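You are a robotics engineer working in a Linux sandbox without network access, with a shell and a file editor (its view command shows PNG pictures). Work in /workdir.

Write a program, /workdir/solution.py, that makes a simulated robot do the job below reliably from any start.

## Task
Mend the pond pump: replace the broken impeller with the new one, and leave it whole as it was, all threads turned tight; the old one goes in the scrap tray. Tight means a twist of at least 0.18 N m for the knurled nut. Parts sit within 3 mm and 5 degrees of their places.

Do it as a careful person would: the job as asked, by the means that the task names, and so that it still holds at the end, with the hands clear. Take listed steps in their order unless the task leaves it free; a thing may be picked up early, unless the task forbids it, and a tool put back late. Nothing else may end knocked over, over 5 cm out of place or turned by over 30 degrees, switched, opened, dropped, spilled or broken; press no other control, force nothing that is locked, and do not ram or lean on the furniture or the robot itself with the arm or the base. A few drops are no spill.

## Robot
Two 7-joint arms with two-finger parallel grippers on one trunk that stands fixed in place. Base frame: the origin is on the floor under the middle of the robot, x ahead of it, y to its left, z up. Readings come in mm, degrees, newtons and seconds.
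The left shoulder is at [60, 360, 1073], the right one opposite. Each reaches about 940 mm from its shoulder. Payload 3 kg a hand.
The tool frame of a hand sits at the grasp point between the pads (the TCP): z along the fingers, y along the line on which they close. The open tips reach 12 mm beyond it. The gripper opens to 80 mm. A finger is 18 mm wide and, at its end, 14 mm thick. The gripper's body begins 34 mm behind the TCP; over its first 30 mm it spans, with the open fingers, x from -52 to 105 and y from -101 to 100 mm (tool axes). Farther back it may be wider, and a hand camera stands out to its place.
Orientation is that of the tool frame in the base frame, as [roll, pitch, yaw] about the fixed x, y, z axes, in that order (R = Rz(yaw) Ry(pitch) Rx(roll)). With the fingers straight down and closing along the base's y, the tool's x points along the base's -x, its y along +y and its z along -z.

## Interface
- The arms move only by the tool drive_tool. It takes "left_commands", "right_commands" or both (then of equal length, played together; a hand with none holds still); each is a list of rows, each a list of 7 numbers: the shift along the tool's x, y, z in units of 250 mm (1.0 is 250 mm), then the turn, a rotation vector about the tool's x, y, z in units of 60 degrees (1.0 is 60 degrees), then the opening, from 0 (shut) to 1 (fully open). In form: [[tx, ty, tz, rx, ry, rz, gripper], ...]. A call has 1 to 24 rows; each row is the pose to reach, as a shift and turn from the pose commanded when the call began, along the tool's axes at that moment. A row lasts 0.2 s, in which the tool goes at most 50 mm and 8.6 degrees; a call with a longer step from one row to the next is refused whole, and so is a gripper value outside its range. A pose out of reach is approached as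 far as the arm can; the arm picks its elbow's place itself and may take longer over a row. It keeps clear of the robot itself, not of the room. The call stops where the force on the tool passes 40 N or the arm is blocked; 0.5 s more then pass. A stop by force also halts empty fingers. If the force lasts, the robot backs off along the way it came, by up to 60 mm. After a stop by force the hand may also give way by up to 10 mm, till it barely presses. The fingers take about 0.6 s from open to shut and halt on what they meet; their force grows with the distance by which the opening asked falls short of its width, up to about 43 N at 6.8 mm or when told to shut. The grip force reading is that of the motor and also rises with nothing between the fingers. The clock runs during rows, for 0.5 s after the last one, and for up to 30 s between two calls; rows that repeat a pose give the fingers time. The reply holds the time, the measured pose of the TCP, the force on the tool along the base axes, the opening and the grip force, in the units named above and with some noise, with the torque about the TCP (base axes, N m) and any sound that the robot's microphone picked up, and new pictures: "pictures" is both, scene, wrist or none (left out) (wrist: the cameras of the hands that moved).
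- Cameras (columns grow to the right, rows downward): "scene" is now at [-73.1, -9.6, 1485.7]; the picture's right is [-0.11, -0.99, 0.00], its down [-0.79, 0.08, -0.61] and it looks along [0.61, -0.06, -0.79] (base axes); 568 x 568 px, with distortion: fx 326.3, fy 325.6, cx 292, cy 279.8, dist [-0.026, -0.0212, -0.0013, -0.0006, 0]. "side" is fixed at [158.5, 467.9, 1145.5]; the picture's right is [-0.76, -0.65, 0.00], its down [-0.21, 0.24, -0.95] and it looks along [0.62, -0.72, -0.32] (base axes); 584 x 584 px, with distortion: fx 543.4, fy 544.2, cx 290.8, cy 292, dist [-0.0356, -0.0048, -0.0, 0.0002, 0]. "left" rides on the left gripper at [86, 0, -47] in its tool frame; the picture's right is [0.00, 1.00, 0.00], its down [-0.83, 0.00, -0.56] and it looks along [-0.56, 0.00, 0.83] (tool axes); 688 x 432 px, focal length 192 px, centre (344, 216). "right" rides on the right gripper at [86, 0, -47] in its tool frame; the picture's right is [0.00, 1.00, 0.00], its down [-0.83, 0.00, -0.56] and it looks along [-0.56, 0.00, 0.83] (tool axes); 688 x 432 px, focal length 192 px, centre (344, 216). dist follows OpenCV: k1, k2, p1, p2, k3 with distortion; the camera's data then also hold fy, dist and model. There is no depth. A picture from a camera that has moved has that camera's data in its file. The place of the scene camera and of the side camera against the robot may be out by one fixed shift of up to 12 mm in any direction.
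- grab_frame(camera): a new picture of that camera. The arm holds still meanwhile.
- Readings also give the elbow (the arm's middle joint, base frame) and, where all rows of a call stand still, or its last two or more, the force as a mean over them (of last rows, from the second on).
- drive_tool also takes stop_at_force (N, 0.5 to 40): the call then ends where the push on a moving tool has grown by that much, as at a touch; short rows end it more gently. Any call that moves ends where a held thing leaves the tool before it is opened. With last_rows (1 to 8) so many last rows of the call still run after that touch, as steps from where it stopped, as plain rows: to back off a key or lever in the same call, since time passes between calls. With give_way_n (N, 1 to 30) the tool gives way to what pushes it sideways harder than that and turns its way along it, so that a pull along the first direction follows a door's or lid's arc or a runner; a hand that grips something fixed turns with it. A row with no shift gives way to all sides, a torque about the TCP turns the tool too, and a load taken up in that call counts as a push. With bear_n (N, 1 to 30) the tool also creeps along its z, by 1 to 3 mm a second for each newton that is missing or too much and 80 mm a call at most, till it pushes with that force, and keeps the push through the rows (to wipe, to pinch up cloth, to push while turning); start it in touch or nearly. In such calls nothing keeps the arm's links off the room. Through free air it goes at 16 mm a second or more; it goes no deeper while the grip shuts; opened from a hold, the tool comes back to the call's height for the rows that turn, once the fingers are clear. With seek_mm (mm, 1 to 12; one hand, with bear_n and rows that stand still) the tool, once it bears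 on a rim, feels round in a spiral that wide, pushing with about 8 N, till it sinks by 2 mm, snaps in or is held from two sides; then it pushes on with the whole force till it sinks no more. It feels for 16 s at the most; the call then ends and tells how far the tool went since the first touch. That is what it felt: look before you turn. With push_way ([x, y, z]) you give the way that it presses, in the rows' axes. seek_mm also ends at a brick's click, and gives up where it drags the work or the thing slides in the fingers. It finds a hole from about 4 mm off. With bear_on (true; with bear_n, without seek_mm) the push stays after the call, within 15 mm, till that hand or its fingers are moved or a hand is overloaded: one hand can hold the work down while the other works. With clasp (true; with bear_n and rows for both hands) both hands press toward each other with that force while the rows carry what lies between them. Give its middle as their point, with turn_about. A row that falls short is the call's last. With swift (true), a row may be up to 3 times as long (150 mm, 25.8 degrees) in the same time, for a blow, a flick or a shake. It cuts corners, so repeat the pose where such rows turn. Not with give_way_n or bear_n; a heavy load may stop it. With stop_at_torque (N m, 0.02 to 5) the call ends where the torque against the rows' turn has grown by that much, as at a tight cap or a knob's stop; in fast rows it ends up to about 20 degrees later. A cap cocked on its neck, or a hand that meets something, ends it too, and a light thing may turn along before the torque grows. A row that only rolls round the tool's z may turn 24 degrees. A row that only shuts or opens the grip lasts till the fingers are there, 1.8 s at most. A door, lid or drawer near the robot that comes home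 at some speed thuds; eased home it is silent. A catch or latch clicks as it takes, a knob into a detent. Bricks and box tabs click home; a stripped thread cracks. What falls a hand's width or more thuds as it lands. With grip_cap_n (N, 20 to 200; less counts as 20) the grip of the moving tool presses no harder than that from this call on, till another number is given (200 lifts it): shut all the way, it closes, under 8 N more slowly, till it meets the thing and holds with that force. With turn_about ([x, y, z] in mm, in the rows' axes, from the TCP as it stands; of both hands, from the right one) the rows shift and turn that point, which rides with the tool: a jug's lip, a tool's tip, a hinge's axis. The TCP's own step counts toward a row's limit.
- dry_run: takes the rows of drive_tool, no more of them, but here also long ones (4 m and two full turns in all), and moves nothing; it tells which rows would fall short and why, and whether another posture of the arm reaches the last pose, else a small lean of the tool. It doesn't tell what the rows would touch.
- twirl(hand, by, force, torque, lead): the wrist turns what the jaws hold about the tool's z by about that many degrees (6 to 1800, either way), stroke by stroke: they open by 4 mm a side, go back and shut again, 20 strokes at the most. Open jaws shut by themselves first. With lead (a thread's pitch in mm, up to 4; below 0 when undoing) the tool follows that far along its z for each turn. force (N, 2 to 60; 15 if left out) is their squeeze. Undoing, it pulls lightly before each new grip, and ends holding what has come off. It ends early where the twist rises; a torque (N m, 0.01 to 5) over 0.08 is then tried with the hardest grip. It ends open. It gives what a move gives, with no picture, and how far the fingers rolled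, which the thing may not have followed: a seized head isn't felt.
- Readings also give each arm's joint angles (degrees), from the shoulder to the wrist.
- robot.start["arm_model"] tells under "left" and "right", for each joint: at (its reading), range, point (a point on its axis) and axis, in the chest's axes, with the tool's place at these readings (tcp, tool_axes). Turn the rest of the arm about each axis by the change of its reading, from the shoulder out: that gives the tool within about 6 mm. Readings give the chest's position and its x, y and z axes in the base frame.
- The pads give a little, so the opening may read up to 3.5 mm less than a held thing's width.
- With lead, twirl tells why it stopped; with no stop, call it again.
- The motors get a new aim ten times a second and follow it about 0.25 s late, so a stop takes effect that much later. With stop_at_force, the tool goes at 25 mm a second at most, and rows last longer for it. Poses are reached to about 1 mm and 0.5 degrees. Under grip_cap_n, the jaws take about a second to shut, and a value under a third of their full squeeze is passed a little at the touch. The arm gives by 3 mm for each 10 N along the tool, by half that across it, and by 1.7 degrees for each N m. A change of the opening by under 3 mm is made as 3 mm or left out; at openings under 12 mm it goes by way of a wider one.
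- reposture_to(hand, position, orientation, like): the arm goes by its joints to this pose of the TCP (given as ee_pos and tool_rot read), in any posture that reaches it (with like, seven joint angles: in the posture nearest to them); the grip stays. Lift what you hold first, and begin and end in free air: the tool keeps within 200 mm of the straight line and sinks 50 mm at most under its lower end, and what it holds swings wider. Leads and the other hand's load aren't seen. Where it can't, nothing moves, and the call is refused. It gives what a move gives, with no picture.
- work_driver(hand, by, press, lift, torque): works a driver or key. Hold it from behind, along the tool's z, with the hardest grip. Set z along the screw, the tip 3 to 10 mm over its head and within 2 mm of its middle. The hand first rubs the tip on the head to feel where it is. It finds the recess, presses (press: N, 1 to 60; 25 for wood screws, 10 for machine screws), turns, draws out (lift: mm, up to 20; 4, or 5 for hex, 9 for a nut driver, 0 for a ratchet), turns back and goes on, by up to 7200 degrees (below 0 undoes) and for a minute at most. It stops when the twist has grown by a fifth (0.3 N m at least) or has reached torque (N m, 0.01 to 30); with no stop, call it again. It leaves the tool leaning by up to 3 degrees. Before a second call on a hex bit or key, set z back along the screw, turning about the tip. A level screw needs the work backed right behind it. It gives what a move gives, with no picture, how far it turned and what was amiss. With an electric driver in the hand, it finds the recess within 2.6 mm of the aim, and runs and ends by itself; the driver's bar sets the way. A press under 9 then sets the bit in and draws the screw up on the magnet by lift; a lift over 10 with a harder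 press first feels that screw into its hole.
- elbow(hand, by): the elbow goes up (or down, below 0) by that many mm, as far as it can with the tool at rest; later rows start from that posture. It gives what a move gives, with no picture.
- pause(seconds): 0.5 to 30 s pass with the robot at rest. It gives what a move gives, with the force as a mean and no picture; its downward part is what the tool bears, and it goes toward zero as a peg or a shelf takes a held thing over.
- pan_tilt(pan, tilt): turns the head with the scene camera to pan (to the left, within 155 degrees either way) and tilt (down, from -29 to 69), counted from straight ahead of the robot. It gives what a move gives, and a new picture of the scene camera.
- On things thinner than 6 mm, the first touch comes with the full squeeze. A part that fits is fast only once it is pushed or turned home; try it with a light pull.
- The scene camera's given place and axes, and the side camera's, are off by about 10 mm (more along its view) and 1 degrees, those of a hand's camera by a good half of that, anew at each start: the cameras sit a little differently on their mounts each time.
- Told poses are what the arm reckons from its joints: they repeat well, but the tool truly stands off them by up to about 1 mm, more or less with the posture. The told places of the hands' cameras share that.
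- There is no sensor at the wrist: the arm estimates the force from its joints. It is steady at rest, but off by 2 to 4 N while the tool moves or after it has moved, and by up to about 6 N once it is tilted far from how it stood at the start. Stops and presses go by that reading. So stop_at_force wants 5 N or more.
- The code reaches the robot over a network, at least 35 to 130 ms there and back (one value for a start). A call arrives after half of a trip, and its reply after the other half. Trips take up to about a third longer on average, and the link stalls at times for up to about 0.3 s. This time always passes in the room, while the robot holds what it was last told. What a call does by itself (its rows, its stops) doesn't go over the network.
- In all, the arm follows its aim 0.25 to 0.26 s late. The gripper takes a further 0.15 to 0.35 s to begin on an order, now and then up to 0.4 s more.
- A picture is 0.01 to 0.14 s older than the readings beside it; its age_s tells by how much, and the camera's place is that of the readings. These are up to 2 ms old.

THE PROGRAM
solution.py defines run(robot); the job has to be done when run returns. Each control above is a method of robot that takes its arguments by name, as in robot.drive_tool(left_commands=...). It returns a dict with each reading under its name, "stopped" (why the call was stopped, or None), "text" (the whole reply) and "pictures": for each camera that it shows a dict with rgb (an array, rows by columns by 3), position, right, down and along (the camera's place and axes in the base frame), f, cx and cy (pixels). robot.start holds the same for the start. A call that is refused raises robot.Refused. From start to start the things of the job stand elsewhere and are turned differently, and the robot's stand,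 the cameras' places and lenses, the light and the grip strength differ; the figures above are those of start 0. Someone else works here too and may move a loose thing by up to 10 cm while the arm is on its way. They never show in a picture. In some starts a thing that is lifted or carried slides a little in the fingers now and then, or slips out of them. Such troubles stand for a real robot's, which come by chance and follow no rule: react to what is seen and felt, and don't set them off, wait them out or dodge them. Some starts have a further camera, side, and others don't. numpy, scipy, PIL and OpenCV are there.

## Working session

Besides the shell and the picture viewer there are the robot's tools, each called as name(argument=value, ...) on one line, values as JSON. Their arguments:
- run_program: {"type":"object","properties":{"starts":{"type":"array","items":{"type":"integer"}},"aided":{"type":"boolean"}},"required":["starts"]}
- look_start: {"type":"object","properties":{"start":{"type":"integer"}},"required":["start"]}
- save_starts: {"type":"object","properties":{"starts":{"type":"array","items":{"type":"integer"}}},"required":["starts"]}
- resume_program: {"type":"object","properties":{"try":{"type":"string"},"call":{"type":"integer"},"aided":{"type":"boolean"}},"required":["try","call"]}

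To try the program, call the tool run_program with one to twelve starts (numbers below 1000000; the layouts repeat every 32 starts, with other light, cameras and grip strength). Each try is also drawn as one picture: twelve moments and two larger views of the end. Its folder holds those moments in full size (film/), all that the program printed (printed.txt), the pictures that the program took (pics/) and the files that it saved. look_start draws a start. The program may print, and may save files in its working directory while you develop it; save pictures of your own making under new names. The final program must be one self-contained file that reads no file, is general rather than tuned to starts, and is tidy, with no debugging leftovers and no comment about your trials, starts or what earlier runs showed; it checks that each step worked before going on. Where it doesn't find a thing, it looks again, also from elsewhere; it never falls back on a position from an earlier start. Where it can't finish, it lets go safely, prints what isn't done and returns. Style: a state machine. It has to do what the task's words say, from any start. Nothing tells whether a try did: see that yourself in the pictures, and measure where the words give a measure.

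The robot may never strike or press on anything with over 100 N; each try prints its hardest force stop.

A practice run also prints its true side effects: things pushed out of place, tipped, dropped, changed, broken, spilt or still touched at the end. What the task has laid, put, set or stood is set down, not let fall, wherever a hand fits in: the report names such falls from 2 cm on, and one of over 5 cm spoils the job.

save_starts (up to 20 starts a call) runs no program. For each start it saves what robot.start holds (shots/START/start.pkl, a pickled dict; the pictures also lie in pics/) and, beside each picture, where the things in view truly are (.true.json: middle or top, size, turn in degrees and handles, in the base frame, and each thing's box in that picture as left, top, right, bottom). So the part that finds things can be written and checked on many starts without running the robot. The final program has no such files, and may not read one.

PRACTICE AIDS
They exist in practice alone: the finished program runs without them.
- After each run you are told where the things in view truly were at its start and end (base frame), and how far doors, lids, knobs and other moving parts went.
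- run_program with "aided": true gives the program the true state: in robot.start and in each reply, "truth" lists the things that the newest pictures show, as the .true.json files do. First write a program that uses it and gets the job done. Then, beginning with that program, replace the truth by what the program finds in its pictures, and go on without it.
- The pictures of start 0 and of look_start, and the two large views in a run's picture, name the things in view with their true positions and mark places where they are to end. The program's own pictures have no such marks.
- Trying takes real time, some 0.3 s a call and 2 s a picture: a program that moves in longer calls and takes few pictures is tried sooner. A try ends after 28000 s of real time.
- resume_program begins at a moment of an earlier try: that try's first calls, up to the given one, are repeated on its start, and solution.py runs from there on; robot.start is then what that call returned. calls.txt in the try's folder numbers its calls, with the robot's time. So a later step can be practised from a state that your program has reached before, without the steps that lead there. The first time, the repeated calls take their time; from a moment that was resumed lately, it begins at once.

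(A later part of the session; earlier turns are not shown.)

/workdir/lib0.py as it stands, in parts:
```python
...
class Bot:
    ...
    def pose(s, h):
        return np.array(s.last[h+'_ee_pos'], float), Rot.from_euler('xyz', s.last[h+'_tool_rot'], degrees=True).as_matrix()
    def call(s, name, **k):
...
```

run_program(starts=[1,2,3,6,22,25], aided=true)

```text
start 1: the program ran to its end; ended at 48 s after 52 calls; force stops 1, the hardest at 58 N; side effects: none; picture: runs/006_start1/film.png
truly, at the start (base frame, mm): pump housing middle [662.0, 134.0, 783.0], turned -85.0 degrees; new impeller middle [717.0, 352.0, 774.0], turned -152.0 degrees; pump cover middle [647.0, 140.0, 826.0], turned -85.0 degrees; knurled nut middle [651.0, 89.0, 824.0], turned -85.0 degrees; knurled nut middle [601.0, 162.0, 824.0], turned -85.0 degrees; strainer cage middle [647.0, 140.0, 840.0], turned -85.0 degrees; scrap tray top [798.0, -65.0, 744.0], turned -87.0 degrees; scrap tray middle [798.0, -65.0, 755.0], turned -87.0 degrees; parts board middle [767.0, 464.0, 753.0], turned -87.0 degrees
truly, at the end (base frame, mm): pump housing middle [662.0, 134.0, 783.0], turned -85.0 degrees; new impeller middle [717.0, 352.0, 774.0], turned -152.0 degrees; pump cover middle [647.0, 140.0, 826.0], turned -85.0 degrees; knurled nut middle [651.0, 89.0, 824.0], turned -85.0 degrees; knurled nut middle [689.0, 169.0, 824.0], turned -85.0 degrees; knurled nut middle [601.0, 162.0, 824.0], turned -85.0 degrees; strainer cage middle [661.0, -49.0, 777.0], turned -85.0 degrees; broken impeller middle [647.0, 140.0, 796.0], turned -85.0 degrees; scrap tray top [798.0, -65.0, 744.0], turned -87.0 degrees; scrap tray middle [798.0, -65.0, 755.0], turned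 -87.0 degrees; parts board middle [767.0, 464.0, 753.0], turned -87.0 degrees; leaflet middle [1025.0, 91.0, 873.0], turned -70.0 degrees
, 89.3, -95.5, 103.5, 88.4, 95.4, 118.7] []
   truth: 
 t 18.5 pos [647.0, 138.6, 914.9] rot [179.7, -0.2, -41.2] F [-0.5, 0.5, 0.8] T [-0.13, -0.08, 0.1] gap 80.1 gf 0.1 stop None q [83.5, 89.3, -95.5, 103.5, 88.4, 95.4, 118.7] []
   truth: 
 t 22.2 pos [665.6, 134.3, 940.4] rot [-179.9, 24.9, 160.2] F [-0.3, 0.3, -0.2] T [-0.04, -0.14, -0.09] gap 80.1 gf 0.0 stop None q [92.8, 75.6, -87.0, 116.5, 96.9, 63.4, -48.1] []
   truth: 
 t 23.7 pos [646.6, 139.5, 914.2] rot [-179.9, 0.2, 159.3] F [1.0, -0.9, 1.9] T [0.16, 0.01, 0.19] gap 80.1 gf 0.0 stop None q [84.0, 75.3, -86.4, 104.1, 76.7, 83.0, -39.6] []
   truth: 
 t 26.0 pos [647.5, 140.4, 870.1] rot [-179.9, 0.3, 159.2] F [-0.9, -0.6, 0.5] T [0.13, -0.06, 0.19] gap 80.1 gf 0.0 stop None q [83.2, 77.6, -82.5, 104.4, 79.9, 79.7, -40.3] []
   truth: 
grip t 27.4 [647.4, 139.9, 870.9] yaw 159.2 F [-1.1, -1.9, -0.1] Tz 0.21 gap 31.3 gf 40.4 q7 -40.3 ['stops so far: 1, the hardest at 58 N']
   truth: 
pull t 28.3 [647.4, 140.0, 870.9] yaw 159.2 F [1.1, -3.8, -6.9] Tz 0.13 gap 31.3 gf 40.1 q7 -40.3 ['stops so far: 1, the hardest at 58 N']
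pull t 29.1 [647.4, 140.0, 870.9] yaw 159.2 F [2.4, -3.7, -8.7] Tz 0.19 gap 31.3 gf 39.7 q7 -40.3 ['stops so far: 1, the hardest at 58 N']
pull t 29.8 [647.4, 140.0, 870.9] yaw 159.2 F [2.6, -3.7, -11.0] Tz 0.19 gap 31.3 gf 40.0 q7 -40.3 ['stops so far: 1, the hardest at 58 N']
pull t 30.6 [647.3, 140.0, 870.9] yaw 159.2 F [2.7, -3.7, -13.0] Tz 0.2 gap 31.3 gf 40.4 q7 -40.4 ['stops so far: 1, the hardest at 58 N']
pull t 31.3 [647.1, 140.2, 871.0] yaw 159.2 F [2.9, -3.2, -14.9] Tz 0.13 gap 31.3 gf 40.2 q7 -40.4 ['stops so far: 1, the hardest at 58 N']
pull t 32.2 [648.0, 140.8, 878.9] yaw 159.3 F [-1.2, 0.3, -0.8] Tz 0.2 gap 31.3 gf 39.7 q7 -40.2 ['heard: pop', 'stops so far: 1, the hardest at 58 N']
up t 33.4 [647.4, 140.6, 933.8] yaw 159.3 F [-0.8, -0.6, -1.0] Tz 0.12 gap 31.3 gf 40.2 q7 -39.4 ['stops so far: 1, the hardest at 58 N']
   truth: strainer cage [647, 141, 903] y-85 t0
set t 37.6 [661.8, -49.3, 808.4] yaw 159.3 F [-1.6, -0.5, 3.0] Tz 0.17 gap 31.3 gf 39.9 q7 -16.6 ['stops so far: 1, the hardest at 58 N', "stopped in row 1 (left hand): the force on the tool changed by as much as was asked; the commanded pose now lies on the row's line, as far along as the tool got"]
   truth: knurled nut [689, 169, 824] y-85 t0; strainer cage [661, -49, 777] y-85 t0
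   truth: broken impeller [647, 140, 796] y-85 t0
   truth: 
   truth: 
   truth: 
   truth: 
real 54.9652361869812

start 2: the program ran to its end; ended at 50 s after 49 calls; force stops 0; side effects: none; picture: runs/006_start2/film.png
truly, at the start (base frame, mm): pump housing middle [818.0, 125.0, 783.0], turned -138.0 degrees; new impeller middle [657.0, 280.0, 774.0], turned -136.0 degrees; pump cover middle [814.0, 141.0, 826.0], turned -138.0 degrees; knurled nut middle [776.0, 107.0, 824.0], turned -138.0 degrees; knurled nut middle [803.0, 191.0, 824.0], turned -138.0 degrees; strainer cage middle [814.0, 141.0, 840.0], turned -138.0 degrees; scrap tray top [822.0, -138.0, 744.0], turned -86.0 degrees; parts board middle [713.0, 302.0, 753.0], turned -95.0 degrees; scrap tray middle [822.0, -138.0, 755.0], turned -86.0 degrees
truly, at the end (base frame, mm): pump housing middle [818.0, 125.0, 783.0], turned -138.0 degrees; new impeller middle [657.0, 280.0, 774.0], turned -136.0 degrees; pump cover middle [814.0, 141.0, 826.0], turned -138.0 degrees; knurled nut middle [776.0, 107.0, 824.0], turned -138.0 degrees; knurled nut middle [862.0, 125.0, 824.0], turned -138.0 degrees; knurled nut middle [803.0, 191.0, 824.0], turned -138.0 degrees; strainer cage middle [680.0, -59.0, 777.0], turned -137.0 degrees; broken impeller middle [814.0, 141.0, 796.0], turned -138.0 degrees; scrap tray top [822.0, -138.0, 744.0], turned -86.0 degrees; parts board middle [713.0, 302.0, 753.0], turned -95.0 degrees; leaflet middle [1075.0, 217.0, 873.0], turned -84.0 degrees; scrap tray middle [822.0, -138.0, 755.0], turned -86.0 degrees
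.8, 0.0, 163.8] F [-2.0, -0.9, 0.2] T [0.06, -0.33, 0.02] gap 80.1 gf 0.0 stop None q [13.2, 45.0, 5.0, 61.9, -3.9, 73.2, 1.7] []
   truth: 
 t 13.4 pos [788.5, 147.9, 914.5] rot [-179.9, 0.0, 74.3] F [-1.5, 0.2, 0.5] T [-0.09, -0.24, 0.11] gap 80.1 gf 0.1 stop None q [4.6, 49.9, 17.8, 67.9, -15.0, 64.5, -82.7] []
   truth: 
 t 15.7 pos [789.0, 148.1, 915.0] rot [179.6, 0.1, -105.4] F [-1.7, 0.6, 0.3] T [0.0, -0.29, -0.03] gap 80.1 gf 0.0 stop None q [24.0, 49.4, -12.0, 67.4, 10.0, 64.6, 86.4] []
   truth: 
 t 18.3 pos [788.5, 147.8, 914.7] rot [179.8, 0.3, -52.0] F [-1.2, -1.3, 1.5] T [0.11, -0.15, -0.02] gap 80.1 gf 0.0 stop None q [54.1, 86.0, -91.5, 63.3, 86.9, 93.4, 118.8] []
   truth: 
 t 19.2 pos [788.5, 148.0, 914.6] rot [179.8, 0.3, -52.0] F [-1.2, -1.4, 1.6] T [0.12, -0.15, -0.02] gap 80.1 gf 0.0 stop None q [54.1, 86.0, -91.4, 63.3, 86.9, 93.4, 118.7] []
   truth: 
 t 23.5 pos [808.9, 143.4, 938.9] rot [-179.9, 24.9, 164.4] F [-1.3, -0.4, 0.7] T [-0.05, -0.18, 0.12] gap 80.1 gf 0.0 stop None q [67.0, 80.4, -83.7, 84.4, 94.2, 64.1, -36.0] []
   truth: 
 t 25.0 pos [789.1, 147.6, 915.4] rot [179.6, 0.2, 164.0] F [-0.5, -0.2, 0.4] T [0.05, 0.02, -0.02] gap 80.1 gf 0.1 stop None q [54.3, 80.4, -83.4, 64.0, 78.2, 88.0, -24.9] []
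   truth: 
 t 27.3 pos [813.9, 141.1, 870.9] rot [179.9, 10.1, 163.6] F [0.2, -1.4, 1.5] T [0.17, 0.03, -0.03] gap 80.1 gf 0.0 stop None q [56.5, 84.4, -80.9, 68.1, 86.1, 74.7, -28.0] []
   truth: 
grip t 29.0 [813.9, 140.5, 871.2] yaw 163.6 F [-0.2, -2.1, 0.8] Tz -0.09 gap 30.9 gf 35.6 q7 -28.0 []
   truth: 
pull t 29.9 [813.9, 140.5, 871.2] yaw 163.6 F [-0.3, -1.8, -5.7] Tz -0.08 gap 30.9 gf 35.9 q7 -28.0 []
pull t 30.7 [813.9, 140.5, 871.2] yaw 163.6 F [-1.5, -1.8, -9.4] Tz -0.02 gap 30.9 gf 35.6 q7 -28.0 []
pull t 31.6 [814.4, 140.6, 876.8] yaw 163.6 F [0.1, 0.6, -1.1] Tz -0.07 gap 30.9 gf 36.1 q7 -28.0 ['heard: pop']
up t 32.8 [814.2, 141.1, 931.3] yaw 163.6 F [-1.4, -1.1, -2.0] Tz 0.13 gap 30.9 gf 35.4 q7 -27.3 []
   truth: strainer cage [814, 141, 900] y-138 t0
set t 37.3 [681.7, -59.5, 809.2] yaw 163.8 F [0.4, -1.6, 2.3] Tz 0.04 gap 30.9 gf 36.0 q7 -13.1 ["stopped in row 1 (left hand): the force on the tool changed by as much as was asked; the commanded pose now lies on the row's line, as far along as the tool got"]
   truth: knurled nut [862, 125, 824] y-138 t0; strainer cage [680, -59, 777] y-137 t0
   truth: broken impeller [814, 141, 796] y-138 t0
   truth: 
   truth: 
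   truth: 
   truth: 
real 51.89872884750366

start 3: the program ran to its end; ended at 48 s after 55 calls; force stops 0; side effects: none; picture: runs/006_start3/film.png
truly, at the start (base frame, mm): pump housing middle [772.0, -50.0, 783.0], turned -60.0 degrees; new impeller middle [845.0, 108.0, 774.0], turned -157.0 degrees; pump cover middle [756.0, -52.0, 826.0], turned -60.0 degrees; knurled nut middle [781.0, -8.0, 824.0], turned -60.0 degrees; knurled nut middle [705.0, -52.0, 824.0], turned -60.0 degrees; strainer cage middle [756.0, -52.0, 840.0], turned -60.0 degrees; scrap tray top [807.0, -290.0, 744.0], turned -100.0 degrees; scrap tray middle [807.0, -290.0, 755.0], turned -100.0 degrees
truly, at the end (base frame, mm): pump housing middle [772.0, -51.0, 783.0], turned -60.0 degrees; new impeller middle [845.0, 108.0, 774.0], turned -157.0 degrees; pump cover middle [756.0, -52.0, 826.0], turned -60.0 degrees; knurled nut middle [781.0, -96.0, 824.0], turned -60.0 degrees; knurled nut middle [781.0, -8.0, 824.0], turned -60.0 degrees; knurled nut middle [705.0, -52.0, 824.0], turned -60.0 degrees; strainer cage middle [680.0, -232.0, 777.0], turned -61.0 degrees; broken impeller middle [756.0, -52.0, 796.0], turned -60.0 degrees; scrap tray top [807.0, -290.0, 744.0], turned -100.0 degrees; scrap tray middle [807.0, -290.0, 755.0], turned -100.0 degrees; leaflet middle [1076.0, -70.0, 873.0], turned -94.0 degrees; parts board middle [900.0, 232.0, 753.0], turned -100.0 degrees
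op None q [0.4, 55.3, 38.1, 66.8, -33.3, 68.1, -166.6] []
   truth: 
 t 16.4 pos [699.8, -76.8, 980.0] rot [179.8, 0.0, 23.3] F [0.7, -0.3, -0.6] T [0.23, 0.22, -0.27] gap 80.0 gf 0.0 stop None q [-10.5, 40.4, 45.4, 86.1, -30.4, 66.4, -162.9] []
   truth: 
 t 20.0 pos [773.2, -43.8, 940.5] rot [-179.9, 25.0, -155.6] F [-1.3, -0.5, 0.0] T [0.05, 0.05, -0.31] gap 80.0 gf 0.1 stop None q [13.6, 39.6, 12.0, 89.7, -14.1, 26.9, 8.0] []
   truth: 
 t 21.4 pos [754.7, -51.8, 914.6] rot [-180.0, 0.1, -155.9] F [0.7, 0.5, 0.1] T [0.16, 0.11, -0.28] gap 80.0 gf 0.0 stop None q [15.6, 49.3, 12.7, 68.0, -10.7, 63.7, 4.6] []
   truth: 
 t 23.5 pos [756.6, -52.7, 871.1] rot [180.0, 0.3, -156.0] F [-0.8, 0.5, 0.3] T [0.13, 0.01, 0.01] gap 80.0 gf 0.0 stop None q [15.8, 52.8, 12.1, 68.4, -11.1, 59.7, 4.8] []
   truth: 
grip t 25.0 [755.7, -50.8, 871.2] yaw -155.9 F [-1.6, 3.3, 0.1] Tz -0.12 gap 31.0 gf 44.2 q7 4.8 []
   truth: 
pull t 25.8 [755.7, -50.8, 871.3] yaw -155.9 F [-0.7, 2.8, -5.1] Tz -0.16 gap 31.0 gf 43.9 q7 4.9 []
pull t 26.5 [755.7, -50.8, 871.3] yaw -155.9 F [-0.2, 3.3, -6.6] Tz -0.11 gap 31.0 gf 43.8 q7 4.9 []
pull t 27.3 [755.7, -50.8, 871.3] yaw -155.9 F [0.4, 3.5, -7.7] Tz -0.11 gap 31.0 gf 43.8 q7 4.9 []
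pull t 28.1 [755.7, -50.8, 871.3] yaw -155.9 F [1.4, 4.0, -9.8] Tz -0.13 gap 31.0 gf 43.7 q7 4.9 []
pull t 28.8 [755.7, -50.8, 871.3] yaw -155.9 F [2.0, 4.2, -11.3] Tz -0.15 gap 31.0 gf 43.9 q7 4.9 []
pull t 29.6 [755.7, -50.9, 871.3] yaw -155.9 F [2.5, 4.4, -12.7] Tz -0.15 gap 31.0 gf 44.1 q7 4.9 []
pull t 30.3 [755.6, -51.2, 871.4] yaw -155.9 F [2.6, 4.7, -14.1] Tz -0.18 gap 31.0 gf 43.8 q7 4.8 []
pull t 31.1 [755.6, -51.6, 871.4] yaw -155.9 F [2.7, 4.8, -14.4] Tz -0.19 gap 31.0 gf 44.2 q7 4.8 []
pull t 31.8 [756.3, -52.3, 881.6] yaw -156.0 F [-1.5, 1.0, -1.3] Tz -0.25 gap 31.0 gf 43.9 q7 4.6 ['heard: pop']
up t 33.0 [756.4, -52.8, 937.3] yaw -156.0 F [-0.6, -0.2, -1.5] Tz -0.21 gap 31.0 gf 44.4 q7 4.3 []
   truth: pump housing [772, -51, 783] y-60 t0; strainer cage [757, -53, 906] y-60 t0
set t 36.9 [680.4, -231.7, 808.9] yaw -156.5 F [-0.5, -0.9, -1.7] Tz -0.08 gap 31.0 gf 43.8 q7 -4.9 ["stopped in row 1 (right hand): the force on the tool changed by as much as was asked; the commanded pose now lies on the row's line, as far along as the tool got"]
   truth: knurled nut [781, -96, 824] y-60 t0; strainer cage [680, -232, 777] y-61 t0
   truth: broken impeller [756, -52, 796] y-60 t0
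   truth: 
   truth: 
   truth: 
   truth: 
real 58.989168643951416

start 6: the program ran to its end; ended at 48 s after 51 calls; force stops 0; side effects: none; picture: runs/006_start6/film.png
truly, at the start (base frame, mm): pump housing middle [756.0, -44.0, 783.0], turned -92.0 degrees; new impeller middle [580.0, 115.0, 774.0], turned -51.0 degrees; pump cover middle [742.0, -36.0, 826.0], turned -92.0 degrees; knurled nut middle [786.0, -12.0, 824.0], turned -92.0 degrees; knurled nut middle [698.0, -9.0, 824.0], turned -92.0 degrees; strainer cage middle [742.0, -36.0, 840.0], turned -92.0 degrees; scrap tray top [725.0, -369.0, 744.0], turned -100.0 degrees; parts board middle [814.0, 154.0, 753.0], turned -100.0 degrees; scrap tray middle [725.0, -369.0, 755.0], turned -100.0 degrees
truly, at the end (base frame, mm): pump housing middle [756.0, -44.0, 783.0], turned -92.0 degrees; new impeller middle [580.0, 115.0, 774.0], turned -51.0 degrees; pump cover middle [742.0, -36.0, 826.0], turned -92.0 degrees; knurled nut middle [740.0, -87.0, 824.0], turned -92.0 degrees; knurled nut middle [786.0, -12.0, 824.0], turned -92.0 degrees; knurled nut middle [698.0, -9.0, 824.0], turned -92.0 degrees; strainer cage middle [617.0, -207.0, 777.0], turned -92.0 degrees; broken impeller middle [742.0, -36.0, 796.0], turned -92.0 degrees; scrap tray top [725.0, -369.0, 744.0], turned -100.0 degrees; parts board middle [814.0, 154.0, 753.0], turned -100.0 degrees; leaflet middle [1036.0, -77.0, 873.0], turned -79.0 degrees; scrap tray middle [725.0, -369.0, 755.0], turned -100.0 degrees
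 0.1, 116.1] F [-0.4, 0.3, 0.5] T [-0.06, -0.07, -0.02] gap 79.9 gf 0.1 stop None q [27.5, 47.4, -3.0, 70.2, 2.4, 62.4, 88.2] []
   truth: 
 t 13.7 pos [741.7, -36.7, 914.5] rot [-179.8, -0.2, -63.6] F [-1.4, 0.3, 0.6] T [-0.09, -0.18, -0.05] gap 79.9 gf 0.1 stop None q [8.2, 50.2, 26.0, 70.2, -22.2, 64.2, -80.8] []
   truth: 
 t 15.2 pos [741.5, -36.2, 914.9] rot [-179.9, -0.5, 26.3] F [-1.3, 0.8, 1.3] T [-0.07, -0.13, 0.05] gap 79.9 gf 0.0 stop None q [0.4, 54.2, 39.2, 69.6, -33.7, 66.9, -166.0] []
   truth: 
 t 16.5 pos [688.7, -61.6, 979.9] rot [180.0, 0.3, 25.3] F [0.3, 0.8, 1.1] T [-0.13, 0.02, -0.08] gap 79.9 gf 0.0 stop None q [-9.8, 40.1, 46.1, 86.9, -30.4, 66.4, -163.3] []
   truth: 
 t 20.2 pos [759.0, -26.2, 941.3] rot [-179.8, 24.9, -153.8] F [-1.5, 0.7, 1.2] T [-0.24, -0.09, -0.1] gap 79.9 gf 0.1 stop None q [14.7, 38.6, 12.5, 91.3, -14.7, 26.5, 8.4] []
   truth: 
 t 21.7 pos [743.0, -36.1, 914.1] rot [180.0, 0.3, -154.6] F [-1.1, 2.2, 0.0] T [-0.16, -0.22, -0.03] gap 79.9 gf 0.0 stop None q [16.5, 48.3, 13.2, 70.1, -11.0, 62.5, 5.1] []
   truth: 
 t 24.1 pos [742.0, -36.2, 870.5] rot [-179.9, -0.3, -154.7] F [-0.5, 0.3, 2.2] T [-0.11, -0.12, 0.07] gap 79.9 gf 0.0 stop None q [17.0, 51.8, 12.5, 70.2, -11.6, 59.5, 5.5] []
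   truth: 
grip t 25.6 [742.0, -35.9, 870.7] yaw -154.7 F [-0.7, 1.5, 2.2] Tz 0.06 gap 31.1 gf 39.2 q7 5.5 []
   truth: 
pull t 26.5 [742.0, -35.9, 870.7] yaw -154.7 F [0.9, 2.0, -4.4] Tz 0.07 gap 31.1 gf 38.9 q7 5.5 []
pull t 27.3 [742.0, -35.9, 870.7] yaw -154.7 F [0.4, 1.7, -8.3] Tz 0.06 gap 31.1 gf 39.1 q7 5.5 []
pull t 28.1 [742.0, -35.9, 870.7] yaw -154.7 F [0.2, 1.6, -11.5] Tz 0.11 gap 31.1 gf 39.3 q7 5.5 []
pull t 28.8 [742.0, -35.9, 870.7] yaw -154.7 F [-0.4, 1.5, -14.3] Tz 0.12 gap 31.1 gf 39.2 q7 5.5 []
pull t 30.5 [741.6, -36.4, 877.0] yaw -154.7 F [-0.1, 1.1, 0.6] Tz -0.1 gap 31.1 gf 39.0 q7 5.5 ['heard: pop']
up t 32.4 [741.6, -36.5, 932.6] yaw -154.7 F [0.7, 0.6, -0.9] Tz -0.03 gap 31.1 gf 38.8 q7 5.1 []
   truth: strainer cage [741, -37, 902] y-92 t0
set t 36.9 [616.9, -206.7, 808.8] yaw -154.5 F [-0.3, 0.6, -0.1] Tz 0.03 gap 31.1 gf 38.9 q7 -2.4 ["stopped in row 1 (right hand): the force on the tool changed by as much as was asked; the commanded pose now lies on the row's line, as far along as the tool got"]
   truth: knurled nut [740, -87, 824] y-92 t0; strainer cage [617, -207, 777] y-92 t0
   truth: broken impeller [742, -36, 796] y-92 t0
   truth: 
   truth: 
   truth: 
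   truth: 
real 53.034411668777466

start 22: the program ran to its end; ended at 44 s after 50 calls; force stops 0; side effects: none; picture: runs/006_start22/film.png
truly, at the start (base frame, mm): pump housing middle [809.0, -64.0, 783.0], turned -124.0 degrees; new impeller middle [902.0, 203.0, 786.0], turned 58.0 degrees; pump cover middle [800.0, -50.0, 826.0], turned -124.0 degrees; knurled nut middle [772.0, -92.0, 824.0], turned -124.0 degrees; knurled nut middle [851.0, -54.0, 824.0], turned -124.0 degrees; knurled nut middle [778.0, -4.0, 824.0], turned -124.0 degrees; strainer cage middle [800.0, -50.0, 840.0], turned -124.0 degrees; scrap tray top [814.0, -280.0, 744.0], turned -94.0 degrees; scrap tray middle [814.0, -280.0, 755.0], turned -94.0 degrees
truly, at the end (base frame, mm): pump housing middle [809.0, -64.0, 783.0], turned -124.0 degrees; new impeller middle [902.0, 203.0, 786.0], turned 58.0 degrees; pump cover middle [800.0, -50.0, 826.0], turned -124.0 degrees; knurled nut middle [772.0, -92.0, 824.0], turned -124.0 degrees; knurled nut middle [851.0, -54.0, 824.0], turned -124.0 degrees; knurled nut middle [778.0, -4.0, 824.0], turned -124.0 degrees; strainer cage middle [682.0, -232.0, 777.0], turned -123.0 degrees; broken impeller middle [800.0, -50.0, 796.0], turned -124.0 degrees; scrap tray top [814.0, -280.0, 744.0], turned -94.0 degrees; scrap tray middle [814.0, -280.0, 755.0], turned -94.0 degrees; parts board middle [883.0, 241.0, 753.0], turned -109.0 degrees; leaflet middle [1133.0, 24.0, 873.0], turned -93.0 degrees
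.17] gap 79.9 gf 0.1 stop None q [17.8, 45.1, 8.2, 61.8, -6.0, 73.6, 2.7] []
   truth: 
 t 11.4 pos [760.5, -66.4, 915.3] rot [-179.8, 0.3, 113.6] F [-2.0, -0.4, 1.1] T [-0.02, -0.37, -0.01] gap 79.9 gf 0.2 stop None q [26.5, 48.8, -5.7, 67.7, 4.4, 63.8, 87.2] []
   truth: 
 t 13.6 pos [760.8, -65.8, 914.6] rot [179.8, -0.2, -66.2] F [0.2, 0.2, 0.6] T [-0.03, -0.31, 0.05] gap 79.9 gf 0.0 stop None q [7.8, 51.3, 23.4, 67.1, -20.2, 65.6, -82.0] []
   truth: 
 t 15.1 pos [761.0, -65.7, 914.8] rot [179.6, -0.1, 23.9] F [-0.7, -0.5, 0.5] T [0.08, -0.22, 0.17] gap 79.9 gf 0.0 stop None q [0.4, 54.8, 36.4, 66.7, -32.0, 68.0, -167.3] []
   truth: 
 t 16.3 pos [705.4, -89.9, 978.9] rot [-179.9, 0.1, 22.2] F [-0.9, 0.7, 1.1] T [-0.21, -0.13, 0.07] gap 79.9 gf 0.0 stop None q [-9.1, 38.8, 41.4, 86.3, -27.1, 65.3, -164.7] []
   truth: 
 t 19.8 pos [778.3, -58.2, 940.1] rot [180.0, 24.8, -157.1] F [-1.3, 0.2, 1.0] T [-0.15, -0.27, 0.05] gap 79.9 gf 0.1 stop None q [13.6, 39.3, 10.7, 89.9, -12.8, 27.0, 7.7] []
   truth: 
 t 21.2 pos [760.9, -66.5, 915.2] rot [180.0, 0.1, -157.1] F [0.2, 1.5, 0.0] T [-0.14, -0.08, 0.17] gap 79.9 gf 0.1 stop None q [15.2, 49.2, 11.5, 67.9, -9.7, 63.8, 4.2] []
   truth: 
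 t 23.6 pos [800.5, -49.8, 870.2] rot [-179.9, 10.2, -157.6] F [-1.8, -0.9, 1.9] T [0.14, -0.23, 0.04] gap 79.9 gf 0.0 stop None q [16.2, 56.1, 10.3, 65.0, -11.1, 49.6, 5.3] []
   truth: 
grip t 25.0 [800.6, -50.3, 870.0] yaw -157.6 F [-1.4, -2.4, 1.8] Tz 0.03 gap 31.2 gf 40.8 q7 5.3 []
   truth: 
pull t 25.9 [800.6, -50.3, 870.0] yaw -157.6 F [-0.4, -1.3, -4.1] Tz 0.05 gap 31.2 gf 41.0 q7 5.3 []
pull t 26.6 [800.6, -50.3, 870.0] yaw -157.6 F [-1.5, -1.3, -7.9] Tz 0.05 gap 31.2 gf 41.3 q7 5.3 []
pull t 27.3 [800.6, -50.3, 870.0] yaw -157.6 F [-2.8, -1.4, -11.3] Tz 0.05 gap 31.2 gf 41.1 q7 5.3 []
pull t 28.1 [801.5, -50.1, 880.1] yaw -157.6 F [-0.6, 0.6, 1.6] Tz 0.09 gap 31.2 gf 41.4 q7 5.2 ['heard: pop']
up t 29.2 [800.2, -49.8, 931.2] yaw -157.6 F [0.7, -0.4, -0.4] Tz -0.05 gap 31.4 gf 41.2 q7 4.8 []
   truth: strainer cage [800, -50, 901] y-124 t0
set t 33.6 [682.6, -232.4, 807.6] yaw -157.0 F [0.5, 1.4, 0.8] Tz 0.03 gap 31.4 gf 41.0 q7 -6.8 ["stopped in row 1 (right hand): the force on the tool changed by as much as was asked; the commanded pose now lies on the row's line, as far along as the tool got"]
   truth: strainer cage [682, -232, 777] y-123 t0
   truth: 
   truth: 
   truth: broken impeller [800, -50, 796] y-124 t0
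   truth: 
   truth: 
real 52.286261796951294

start 25: the program ran to its end; ended at 60 s after 54 calls; force stops 1, the hardest at 53 N; side effects: none; picture: runs/006_start25/film.png
truly, at the start (base frame, mm): pump housing middle [739.0, 338.0, 783.0], turned -73.0 degrees; new impeller middle [603.0, 574.0, 774.0], turned -52.0 degrees; pump cover middle [723.0, 341.0, 826.0], turned -73.0 degrees; knurled nut middle [758.0, 378.0, 824.0], turned -73.0 degrees; knurled nut middle [673.0, 352.0, 824.0], turned -73.0 degrees; strainer cage middle [723.0, 341.0, 840.0], turned -73.0 degrees; scrap tray top [785.0, 14.0, 744.0], turned -81.0 degrees; scrap tray middle [785.0, 14.0, 755.0], turned -81.0 degrees
truly, at the end (base frame, mm): pump housing middle [739.0, 338.0, 783.0], turned -73.0 degrees; new impeller middle [603.0, 574.0, 774.0], turned -52.0 degrees; pump cover middle [723.0, 341.0, 826.0], turned -73.0 degrees; knurled nut middle [738.0, 292.0, 824.0], turned -73.0 degrees; knurled nut middle [758.0, 378.0, 824.0], turned -73.0 degrees; knurled nut middle [673.0, 352.0, 824.0], turned -73.0 degrees; strainer cage middle [629.0, 132.0, 777.0], turned -73.0 degrees; broken impeller middle [723.0, 341.0, 796.0], turned -73.0 degrees; scrap tray top [785.0, 14.0, 744.0], turned -81.0 degrees; parts board middle [703.0, 538.0, 753.0], turned -81.0 degrees; scrap tray middle [785.0, 14.0, 755.0], turned -81.0 degrees; leaflet middle [1063.0, 202.0, 873.0], turned -85.0 degrees
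 940.3] rot [179.9, 24.8, 178.5] F [-3.2, 0.8, 0.6] T [-0.05, -0.17, 0.03] gap 80.1 gf 0.1 stop None q [68.3, 76.9, -86.0, 108.4, 96.3, 63.8, -45.6] []
   truth: 
 t 29.0 pos [722.3, 341.2, 914.7] rot [179.8, 0.1, 178.8] F [0.2, -0.6, 2.0] T [-0.04, 0.13, 0.05] gap 80.1 gf 0.1 stop None q [59.3, 77.0, -85.8, 95.3, 77.3, 84.5, -36.1] []
   truth: 
 t 31.4 pos [723.1, 340.7, 870.9] rot [-179.9, -0.3, 178.2] F [-0.5, 0.1, 1.4] T [-0.1, -0.14, 0.04] gap 80.1 gf 0.2 stop None q [58.5, 79.3, -82.3, 95.2, 79.8, 81.8, -36.9] []
   truth: 
grip t 33.4 [722.7, 341.5, 871.2] yaw 178.3 F [-0.2, 4.3, 1.6] Tz 0.04 gap 31.1 gf 40.9 q7 -36.9 ['stops so far: 1, the hardest at 53 N']
   truth: 
pull t 34.4 [722.7, 341.5, 871.2] yaw 178.3 F [-1.1, 4.1, -2.4] Tz 0.01 gap 31.1 gf 41.4 q7 -36.9 ['stops so far: 1, the hardest at 53 N']
pull t 35.3 [722.7, 341.5, 871.2] yaw 178.3 F [-0.6, 4.3, -4.4] Tz -0.01 gap 31.1 gf 41.0 q7 -36.9 ['stops so far: 1, the hardest at 53 N']
pull t 36.1 [722.7, 341.5, 871.2] yaw 178.3 F [-0.1, 4.4, -6.3] Tz 0.01 gap 31.1 gf 40.8 q7 -36.9 ['stops so far: 1, the hardest at 53 N']
pull t 36.9 [722.7, 341.5, 871.2] yaw 178.3 F [0.5, 4.5, -8.3] Tz 0.03 gap 31.1 gf 41.5 q7 -36.9 ['stops so far: 1, the hardest at 53 N']
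pull t 37.8 [722.7, 341.5, 871.2] yaw 178.3 F [1.0, 4.5, -10.3] Tz 0.01 gap 31.1 gf 41.2 q7 -36.9 ['stops so far: 1, the hardest at 53 N']
pull t 38.6 [722.7, 341.5, 871.2] yaw 178.3 F [1.6, 4.6, -12.2] Tz 0.0 gap 31.1 gf 40.6 q7 -36.9 ['stops so far: 1, the hardest at 53 N']
pull t 39.4 [722.7, 341.4, 871.2] yaw 178.3 F [1.8, 4.5, -14.2] Tz 0.02 gap 31.1 gf 40.7 q7 -36.9 ['stops so far: 1, the hardest at 53 N']
pull t 40.3 [723.5, 340.1, 880.6] yaw 178.2 F [-0.1, 1.0, -0.9] Tz 0.09 gap 31.1 gf 41.4 q7 -36.8 ['heard: pop', 'stops so far: 1, the hardest at 53 N']
up t 41.5 [722.9, 340.7, 936.0] yaw 178.2 F [-1.7, 0.0, -0.5] Tz -0.01 gap 31.1 gf 41.4 q7 -36.2 ['stops so far: 1, the hardest at 53 N']
   truth: strainer cage [723, 340, 905] y-73 t0
set t 47.8 [629.6, 132.9, 809.0] yaw 178.1 F [-2.4, 0.0, 0.0] Tz -0.05 gap 31.1 gf 41.2 q7 -21.9 ['stops so far: 1, the hardest at 53 N', "stopped in row 1 (left hand): the force on the tool changed by as much as was asked; the commanded pose now lies on the row's line, as far along as the tool got"]
   truth: knurled nut [738, 292, 824] y-73 t0; strainer cage [629, 132, 777] y-73 t0
   truth: broken impeller [723, 341, 796] y-73 t0
   truth: 
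   truth: 
   truth: 
   truth: 
real 67.0462794303894
```

```bash
cd /workdir; ls runs; for d in $(ls -d runs/* | tail -6); do echo $d; grep -E "^(hand|grip|pull|up|set|real)" $d/printed.txt | cut -c1-150; done
```

```text
003_start0
004_start0
005_start0
006_start1
006_start2
006_start22
006_start25
006_start3
006_start6
runs/006_start1
hand left az -20.54534772539987 d 626.8723953086466
grip t 27.4 [647.4, 139.9, 870.9] yaw 159.2 F [-1.1, -1.9, -0.1] Tz 0.21 gap 31.3 gf 40.4 q7 -40.3 ['stops so far: 1, the hardest at 58 N']
pull t 28.3 [647.4, 140.0, 870.9] yaw 159.2 F [1.1, -3.8, -6.9] Tz 0.13 gap 31.3 gf 40.1 q7 -40.3 ['stops so far: 1, the hardest at 58 N']
pull t 29.1 [647.4, 140.0, 870.9] yaw 159.2 F [2.4, -3.7, -8.7] Tz 0.19 gap 31.3 gf 39.7 q7 -40.3 ['stops so far: 1, the hardest at 58 N']
pull t 29.8 [647.4, 140.0, 870.9] yaw 159.2 F [2.6, -3.7, -11.0] Tz 0.19 gap 31.3 gf 40.0 q7 -40.3 ['stops so far: 1, the hardest at 58 N']
pull t 30.6 [647.3, 140.0, 870.9] yaw 159.2 F [2.7, -3.7, -13.0] Tz 0.2 gap 31.3 gf 40.4 q7 -40.4 ['stops so far: 1, the hardest at 58 N']
pull t 31.3 [647.1, 140.2, 871.0] yaw 159.2 F [2.9, -3.2, -14.9] Tz 0.13 gap 31.3 gf 40.2 q7 -40.4 ['stops so far: 1, the hardest at 58 N']
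pull t 32.2 [648.0, 140.8, 878.9] yaw 159.3 F [-1.2, 0.3, -0.8] Tz 0.2 gap 31.3 gf 39.7 q7 -40.2 ['heard: pop', 'stops so far: 1, the hardest at 58 N'
up t 33.4 [647.4, 140.6, 933.8] yaw 159.3 F [-0.8, -0.6, -1.0] Tz 0.12 gap 31.3 gf 40.2 q7 -39.4 ['stops so far: 1, the hardest at 58 N']
set t 37.6 [661.8, -49.3, 808.4] yaw 159.3 F [-1.6, -0.5, 3.0] Tz 0.17 gap 31.3 gf 39.9 q7 -16.6 ['stops so far: 1, the hardest at 58 N', "stopped in 
real 54.9652361869812
runs/006_start2
hand left az -16.195988160271625 d 785.1604931477385
grip t 29.0 [813.9, 140.5, 871.2] yaw 163.6 F [-0.2, -2.1, 0.8] Tz -0.09 gap 30.9 gf 35.6 q7 -28.0 []
pull t 29.9 [813.9, 140.5, 871.2] yaw 163.6 F [-0.3, -1.8, -5.7] Tz -0.08 gap 30.9 gf 35.9 q7 -28.0 []
pull t 30.7 [813.9, 140.5, 871.2] yaw 163.6 F [-1.5, -1.8, -9.4] Tz -0.02 gap 30.9 gf 35.6 q7 -28.0 []
pull t 31.6 [814.4, 140.6, 876.8] yaw 163.6 F [0.1, 0.6, -1.1] Tz -0.07 gap 30.9 gf 36.1 q7 -28.0 ['heard: pop']
up t 32.8 [814.2, 141.1, 931.3] yaw 163.6 F [-1.4, -1.1, -2.0] Tz 0.13 gap 30.9 gf 35.4 q7 -27.3 []
set t 37.3 [681.7, -59.5, 809.2] yaw 163.8 F [0.4, -1.6, 2.3] Tz 0.04 gap 30.9 gf 36.0 q7 -13.1 ["stopped in row 1 (left hand): the force on the tool 
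real 51.89872884750366
runs/006_start22
hand right az 22.729732079944693 d 802.3091673413685
grip t 25.0 [800.6, -50.3, 870.0] yaw -157.6 F [-1.4, -2.4, 1.8] Tz 0.03 gap 31.2 gf 40.8 q7 5.3 []
pull t 25.9 [800.6, -50.3, 870.0] yaw -157.6 F [-0.4, -1.3, -4.1] Tz 0.05 gap 31.2 gf 41.0 q7 5.3 []
pull t 26.6 [800.6, -50.3, 870.0] yaw -157.6 F [-1.5, -1.3, -7.9] Tz 0.05 gap 31.2 gf 41.3 q7 5.3 []
pull t 27.3 [800.6, -50.3, 870.0] yaw -157.6 F [-2.8, -1.4, -11.3] Tz 0.05 gap 31.2 gf 41.1 q7 5.3 []
pull t 28.1 [801.5, -50.1, 880.1] yaw -157.6 F [-0.6, 0.6, 1.6] Tz 0.09 gap 31.2 gf 41.4 q7 5.2 ['heard: pop']
up t 29.2 [800.2, -49.8, 931.2] yaw -157.6 F [0.7, -0.4, -0.4] Tz -0.05 gap 31.4 gf 41.2 q7 4.8 []
set t 33.6 [682.6, -232.4, 807.6] yaw -157.0 F [0.5, 1.4, 0.8] Tz 0.03 gap 31.4 gf 41.0 q7 -6.8 ["stopped in row 1 (right hand): the force on the tool
real 52.286261796951294
runs/006_start25
hand left az -1.6415112286104698 d 663.2721914870244
grip t 33.4 [722.7, 341.5, 871.2] yaw 178.3 F [-0.2, 4.3, 1.6] Tz 0.04 gap 31.1 gf 40.9 q7 -36.9 ['stops so far: 1, the hardest at 53 N']
pull t 34.4 [722.7, 341.5, 871.2] yaw 178.3 F [-1.1, 4.1, -2.4] Tz 0.01 gap 31.1 gf 41.4 q7 -36.9 ['stops so far: 1, the hardest at 53 N']
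pull t 35.3 [722.7, 341.5, 871.2] yaw 178.3 F [-0.6, 4.3, -4.4] Tz -0.01 gap 31.1 gf 41.0 q7 -36.9 ['stops so far: 1, the hardest at 53 N']
pull t 36.1 [722.7, 341.5, 871.2] yaw 178.3 F [-0.1, 4.4, -6.3] Tz 0.01 gap 31.1 gf 40.8 q7 -36.9 ['stops so far: 1, the hardest at 53 N']
pull t 36.9 [722.7, 341.5, 871.2] yaw 178.3 F [0.5, 4.5, -8.3] Tz 0.03 gap 31.1 gf 41.5 q7 -36.9 ['stops so far: 1, the hardest at 53 N']
pull t 37.8 [722.7, 341.5, 871.2] yaw 178.3 F [1.0, 4.5, -10.3] Tz 0.01 gap 31.1 gf 41.2 q7 -36.9 ['stops so far: 1, the hardest at 53 N']
pull t 38.6 [722.7, 341.5, 871.2] yaw 178.3 F [1.6, 4.6, -12.2] Tz 0.0 gap 31.1 gf 40.6 q7 -36.9 ['stops so far: 1, the hardest at 53 N']
pull t 39.4 [722.7, 341.4, 871.2] yaw 178.3 F [1.8, 4.5, -14.2] Tz 0.02 gap 31.1 gf 40.7 q7 -36.9 ['stops so far: 1, the hardest at 53 N']
pull t 40.3 [723.5, 340.1, 880.6] yaw 178.2 F [-0.1, 1.0, -0.9] Tz 0.09 gap 31.1 gf 41.4 q7 -36.8 ['heard: pop', 'stops so far: 1, the hardest at 53 N
up t 41.5 [722.9, 340.7, 936.0] yaw 178.2 F [-1.7, 0.0, -0.5] Tz -0.01 gap 31.1 gf 41.4 q7 -36.2 ['stops so far: 1, the hardest at 53 N']
set t 47.8 [629.6, 132.9, 809.0] yaw 178.1 F [-2.4, 0.0, 0.0] Tz -0.05 gap 31.1 gf 41.2 q7 -21.9 ['stops so far: 1, the hardest at 53 N', "stopped in 
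real 67.0462794303894
runs/006_start3
hand right az 23.870766887221887 d 761.1044606359892
grip t 25.0 [755.7, -50.8, 871.2] yaw -155.9 F [-1.6, 3.3, 0.1] Tz -0.12 gap 31.0 gf 44.2 q7 4.8 []
pull t 25.8 [755.7, -50.8, 871.3] yaw -155.9 F [-0.7, 2.8, -5.1] Tz -0.16 gap 31.0 gf 43.9 q7 4.9 []
pull t 26.5 [755.7, -50.8, 871.3] yaw -155.9 F [-0.2, 3.3, -6.6] Tz -0.11 gap 31.0 gf 43.8 q7 4.9 []
pull t 27.3 [755.7, -50.8, 871.3] yaw -155.9 F [0.4, 3.5, -7.7] Tz -0.11 gap 31.0 gf 43.8 q7 4.9 []
pull t 28.1 [755.7, -50.8, 871.3] yaw -155.9 F [1.4, 4.0, -9.8] Tz -0.13 gap 31.0 gf 43.7 q7 4.9 []
pull t 28.8 [755.7, -50.8, 871.3] yaw -155.9 F [2.0, 4.2, -11.3] Tz -0.15 gap 31.0 gf 43.9 q7 4.9 []
pull t 29.6 [755.7, -50.9, 871.3] yaw -155.9 F [2.5, 4.4, -12.7] Tz -0.15 gap 31.0 gf 44.1 q7 4.9 []
pull t 30.3 [755.6, -51.2, 871.4] yaw -155.9 F [2.6, 4.7, -14.1] Tz -0.18 gap 31.0 gf 43.8 q7 4.8 []
pull t 31.1 [755.6, -51.6, 871.4] yaw -155.9 F [2.7, 4.8, -14.4] Tz -0.19 gap 31.0 gf 44.2 q7 4.8 []
pull t 31.8 [756.3, -52.3, 881.6] yaw -156.0 F [-1.5, 1.0, -1.3] Tz -0.25 gap 31.0 gf 43.9 q7 4.6 ['heard: pop']
up t 33.0 [756.4, -52.8, 937.3] yaw -156.0 F [-0.6, -0.2, -1.5] Tz -0.21 gap 31.0 gf 44.4 q7 4.3 []
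set t 36.9 [680.4, -231.7, 808.9] yaw -156.5 F [-0.5, -0.9, -1.7] Tz -0.08 gap 31.0 gf 43.8 q7 -4.9 ["stopped in row 1 (right hand): the force on the 
real 58.989168643951416
runs/006_start6
hand right az 25.411145299966822 d 755.0496672405068
grip t 25.6 [742.0, -35.9, 870.7] yaw -154.7 F [-0.7, 1.5, 2.2] Tz 0.06 gap 31.1 gf 39.2 q7 5.5 []
pull t 26.5 [742.0, -35.9, 870.7] yaw -154.7 F [0.9, 2.0, -4.4] Tz 0.07 gap 31.1 gf 38.9 q7 5.5 []
pull t 27.3 [742.0, -35.9, 870.7] yaw -154.7 F [0.4, 1.7, -8.3] Tz 0.06 gap 31.1 gf 39.1 q7 5.5 []
pull t 28.1 [742.0, -35.9, 870.7] yaw -154.7 F [0.2, 1.6, -11.5] Tz 0.11 gap 31.1 gf 39.3 q7 5.5 []
pull t 28.8 [742.0, -35.9, 870.7] yaw -154.7 F [-0.4, 1.5, -14.3] Tz 0.12 gap 31.1 gf 39.2 q7 5.5 []
pull t 30.5 [741.6, -36.4, 877.0] yaw -154.7 F [-0.1, 1.1, 0.6] Tz -0.1 gap 31.1 gf 39.0 q7 5.5 ['heard: pop']
up t 32.4 [741.6, -36.5, 932.6] yaw -154.7 F [0.7, 0.6, -0.9] Tz -0.03 gap 31.1 gf 38.8 q7 5.1 []
set t 36.9 [616.9, -206.7, 808.8] yaw -154.5 F [-0.3, 0.6, -0.1] Tz 0.03 gap 31.1 gf 38.9 q7 -2.4 ["stopped in row 1 (right hand): the force on the to
real 53.034411668777466
```

```bash
cd /workdir; df -h . | tail -1; ls runs/006_start1 | tr '\n' ' '; mkdir -p data; for d in runs/006_*; do mkdir -p data/$(basename $d); mv $d/*.pkl data/$(basename $d)/; rm -rf $d/pics; done
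cat > dev.py <<'E'
import pickle,glob,cv2,numpy as np
from scipy.spatial.transform import Rotation as Rot
np.set_printoptions(precision=2, suppress=True, linewidth=200)
def load(f):
    p=pickle.load(open(f,'rb')); p['rgb']=cv2.imdecode(np.frombuffer(p.pop('png'),np.uint8),1)[...,::-1].copy(); p['file']=f
    return p
def loadall(pat): return [load(f) for f in sorted(glob.glob(pat))]
def tool(p):
    r=p['read'];h=p['cam']
    return np.array(r[h+'_ee_pos']),Rot.from_euler('xyz',r[h+'_tool_rot'],degrees=True).as_matrix()
def grid(ims,cols,out='pics/m.png',sc=1,labels=None):
    ims=[np.dstack([i]*3) if i.ndim==2 else i for i in ims]
    ims=[cv2.resize(np.ascontiguousarray(i),None,fx=sc,fy=sc,interpolation=cv2.INTER_CUBIC if sc>1 else cv2.INTER_AREA) for i in ims]
    if labels:
        for i,l in zip(ims,labels): cv2.putText(i,str(l),(3,14),0,0.45,(255,255,0),1)
    H=max(i.shape[0] for i in ims);W=max(i.shape[1] for i in ims);rows=(len(ims)+cols-1)//cols
    g=np.zeros((rows*H,cols*W,3),np.uint8)
    for k,i in enumerate(ims): g[k//cols*H:k//cols*H+i.shape[0],k%cols*W:k%cols*W+i.shape[1]]=i
    cv2.imwrite(out,g[...,::-1])
def tr(p,name): return [t for t in p['truth'] if t['name']==name]
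E
python3 -c "
from dev import *
ims=[]
for s in [1,2,3,6,22,25]:
    P=loadall(f'data/006_start{s}/*cal*')
    if s==1: print(P[0]['keys'])
    for p in P[::3]:
        t,R=tool(p); C=np.stack([p['right'],p['down'],p['along']],1)
        print(s,p['cam'],R.T@(p['position']-t),Rot.from_matrix(R.T@C).as_euler('xyz',degrees=True),p['f'],p['age_s'])
    ims.append(P[3]['rgb'][250:,100:590])
grid(ims,2,sc=1.6)
"
```

```text
/dev/vda        252G  1.7G   80G   3% /
calls.txt film film.png pics printed.txt solution.py v001_left_survey.pkl v002_right_survey.pkl v003_scene_survey.pkl v004_left_cal.pkl v005_left_cal.pkl v006_left_cal.pkl v007_left_cal.pkl v008_left_cal.pkl v009_left_cal.pkl v010_left_cal.pkl v011_left_atknob.pkl v012_left_gripcage.pkl v013_left_heldcage.pkl v014_left_parked.pkl v015_left_open.pkl v016_left_open.pkl v017_left_open.pkl v018_left_open.pkl v019_left_open.pkl ['stopped', 'text', 'taken', 'truth', 'pictures']
1 left [ 85.39   0.38 -47.  ] [-34.15  -0.03  90.06] 191.5 0.138
1 left [ 85.55   0.46 -47.3 ] [-34.24   0.03  90.05] 191.5 0.122
1 left [ 85.52   0.36 -47.3 ] [-34.18  -0.01  90.04] 191.5 0.113
2 left [ 85.59   0.5  -46.3 ] [-34.3   -0.05  89.97] 191.5 0.031
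2 left [ 85.7    0.44 -47.35] [-34.04   0.04  89.99] 191.5 0.046
2 left [ 85.34   0.67 -47.19] [-34.31  -0.15  89.98] 191.5 0.053
3 right [ 85.77   1.46 -47.6 ] [-34.29   0.06  90.08] 191.5 0.074
3 right [ 85.2    2.07 -47.75] [-34.17  -0.    90.13] 191.5 0.093
3 right [ 85.56   1.28 -47.65] [-34.23   0.04  90.02] 191.5 0.072
6 right [ 85.34   1.58 -48.1 ] [-34.22  -0.08  90.15] 191.5 0.041
6 right [ 85.58   1.62 -47.76] [-34.33   0.1   90.22] 191.5 0.033
6 right [ 85.27   1.75 -47.45] [-34.19  -0.08  90.14] 191.5 0.025
22 right [ 84.69   1.62 -47.65] [-34.21  -0.14  89.94] 191.5 0.107
22 right [ 85.24   2.41 -47.74] [-34.27   0.05  90.15] 191.5 0.078
22 right [ 85.17   1.71 -48.05] [-34.16  -0.04  90.02] 191.5 0.094
25 left [ 85.55   0.11 -47.3 ] [-34.17   0.09  89.92] 191.5 0.026
25 left [ 85.46   0.32 -47.3 ] [-34.29  -0.08  89.9 ] 191.5 0.031
25 left [ 85.54   0.27 -47.15] [-34.28   0.08  89.97] 191.5 0.043
```

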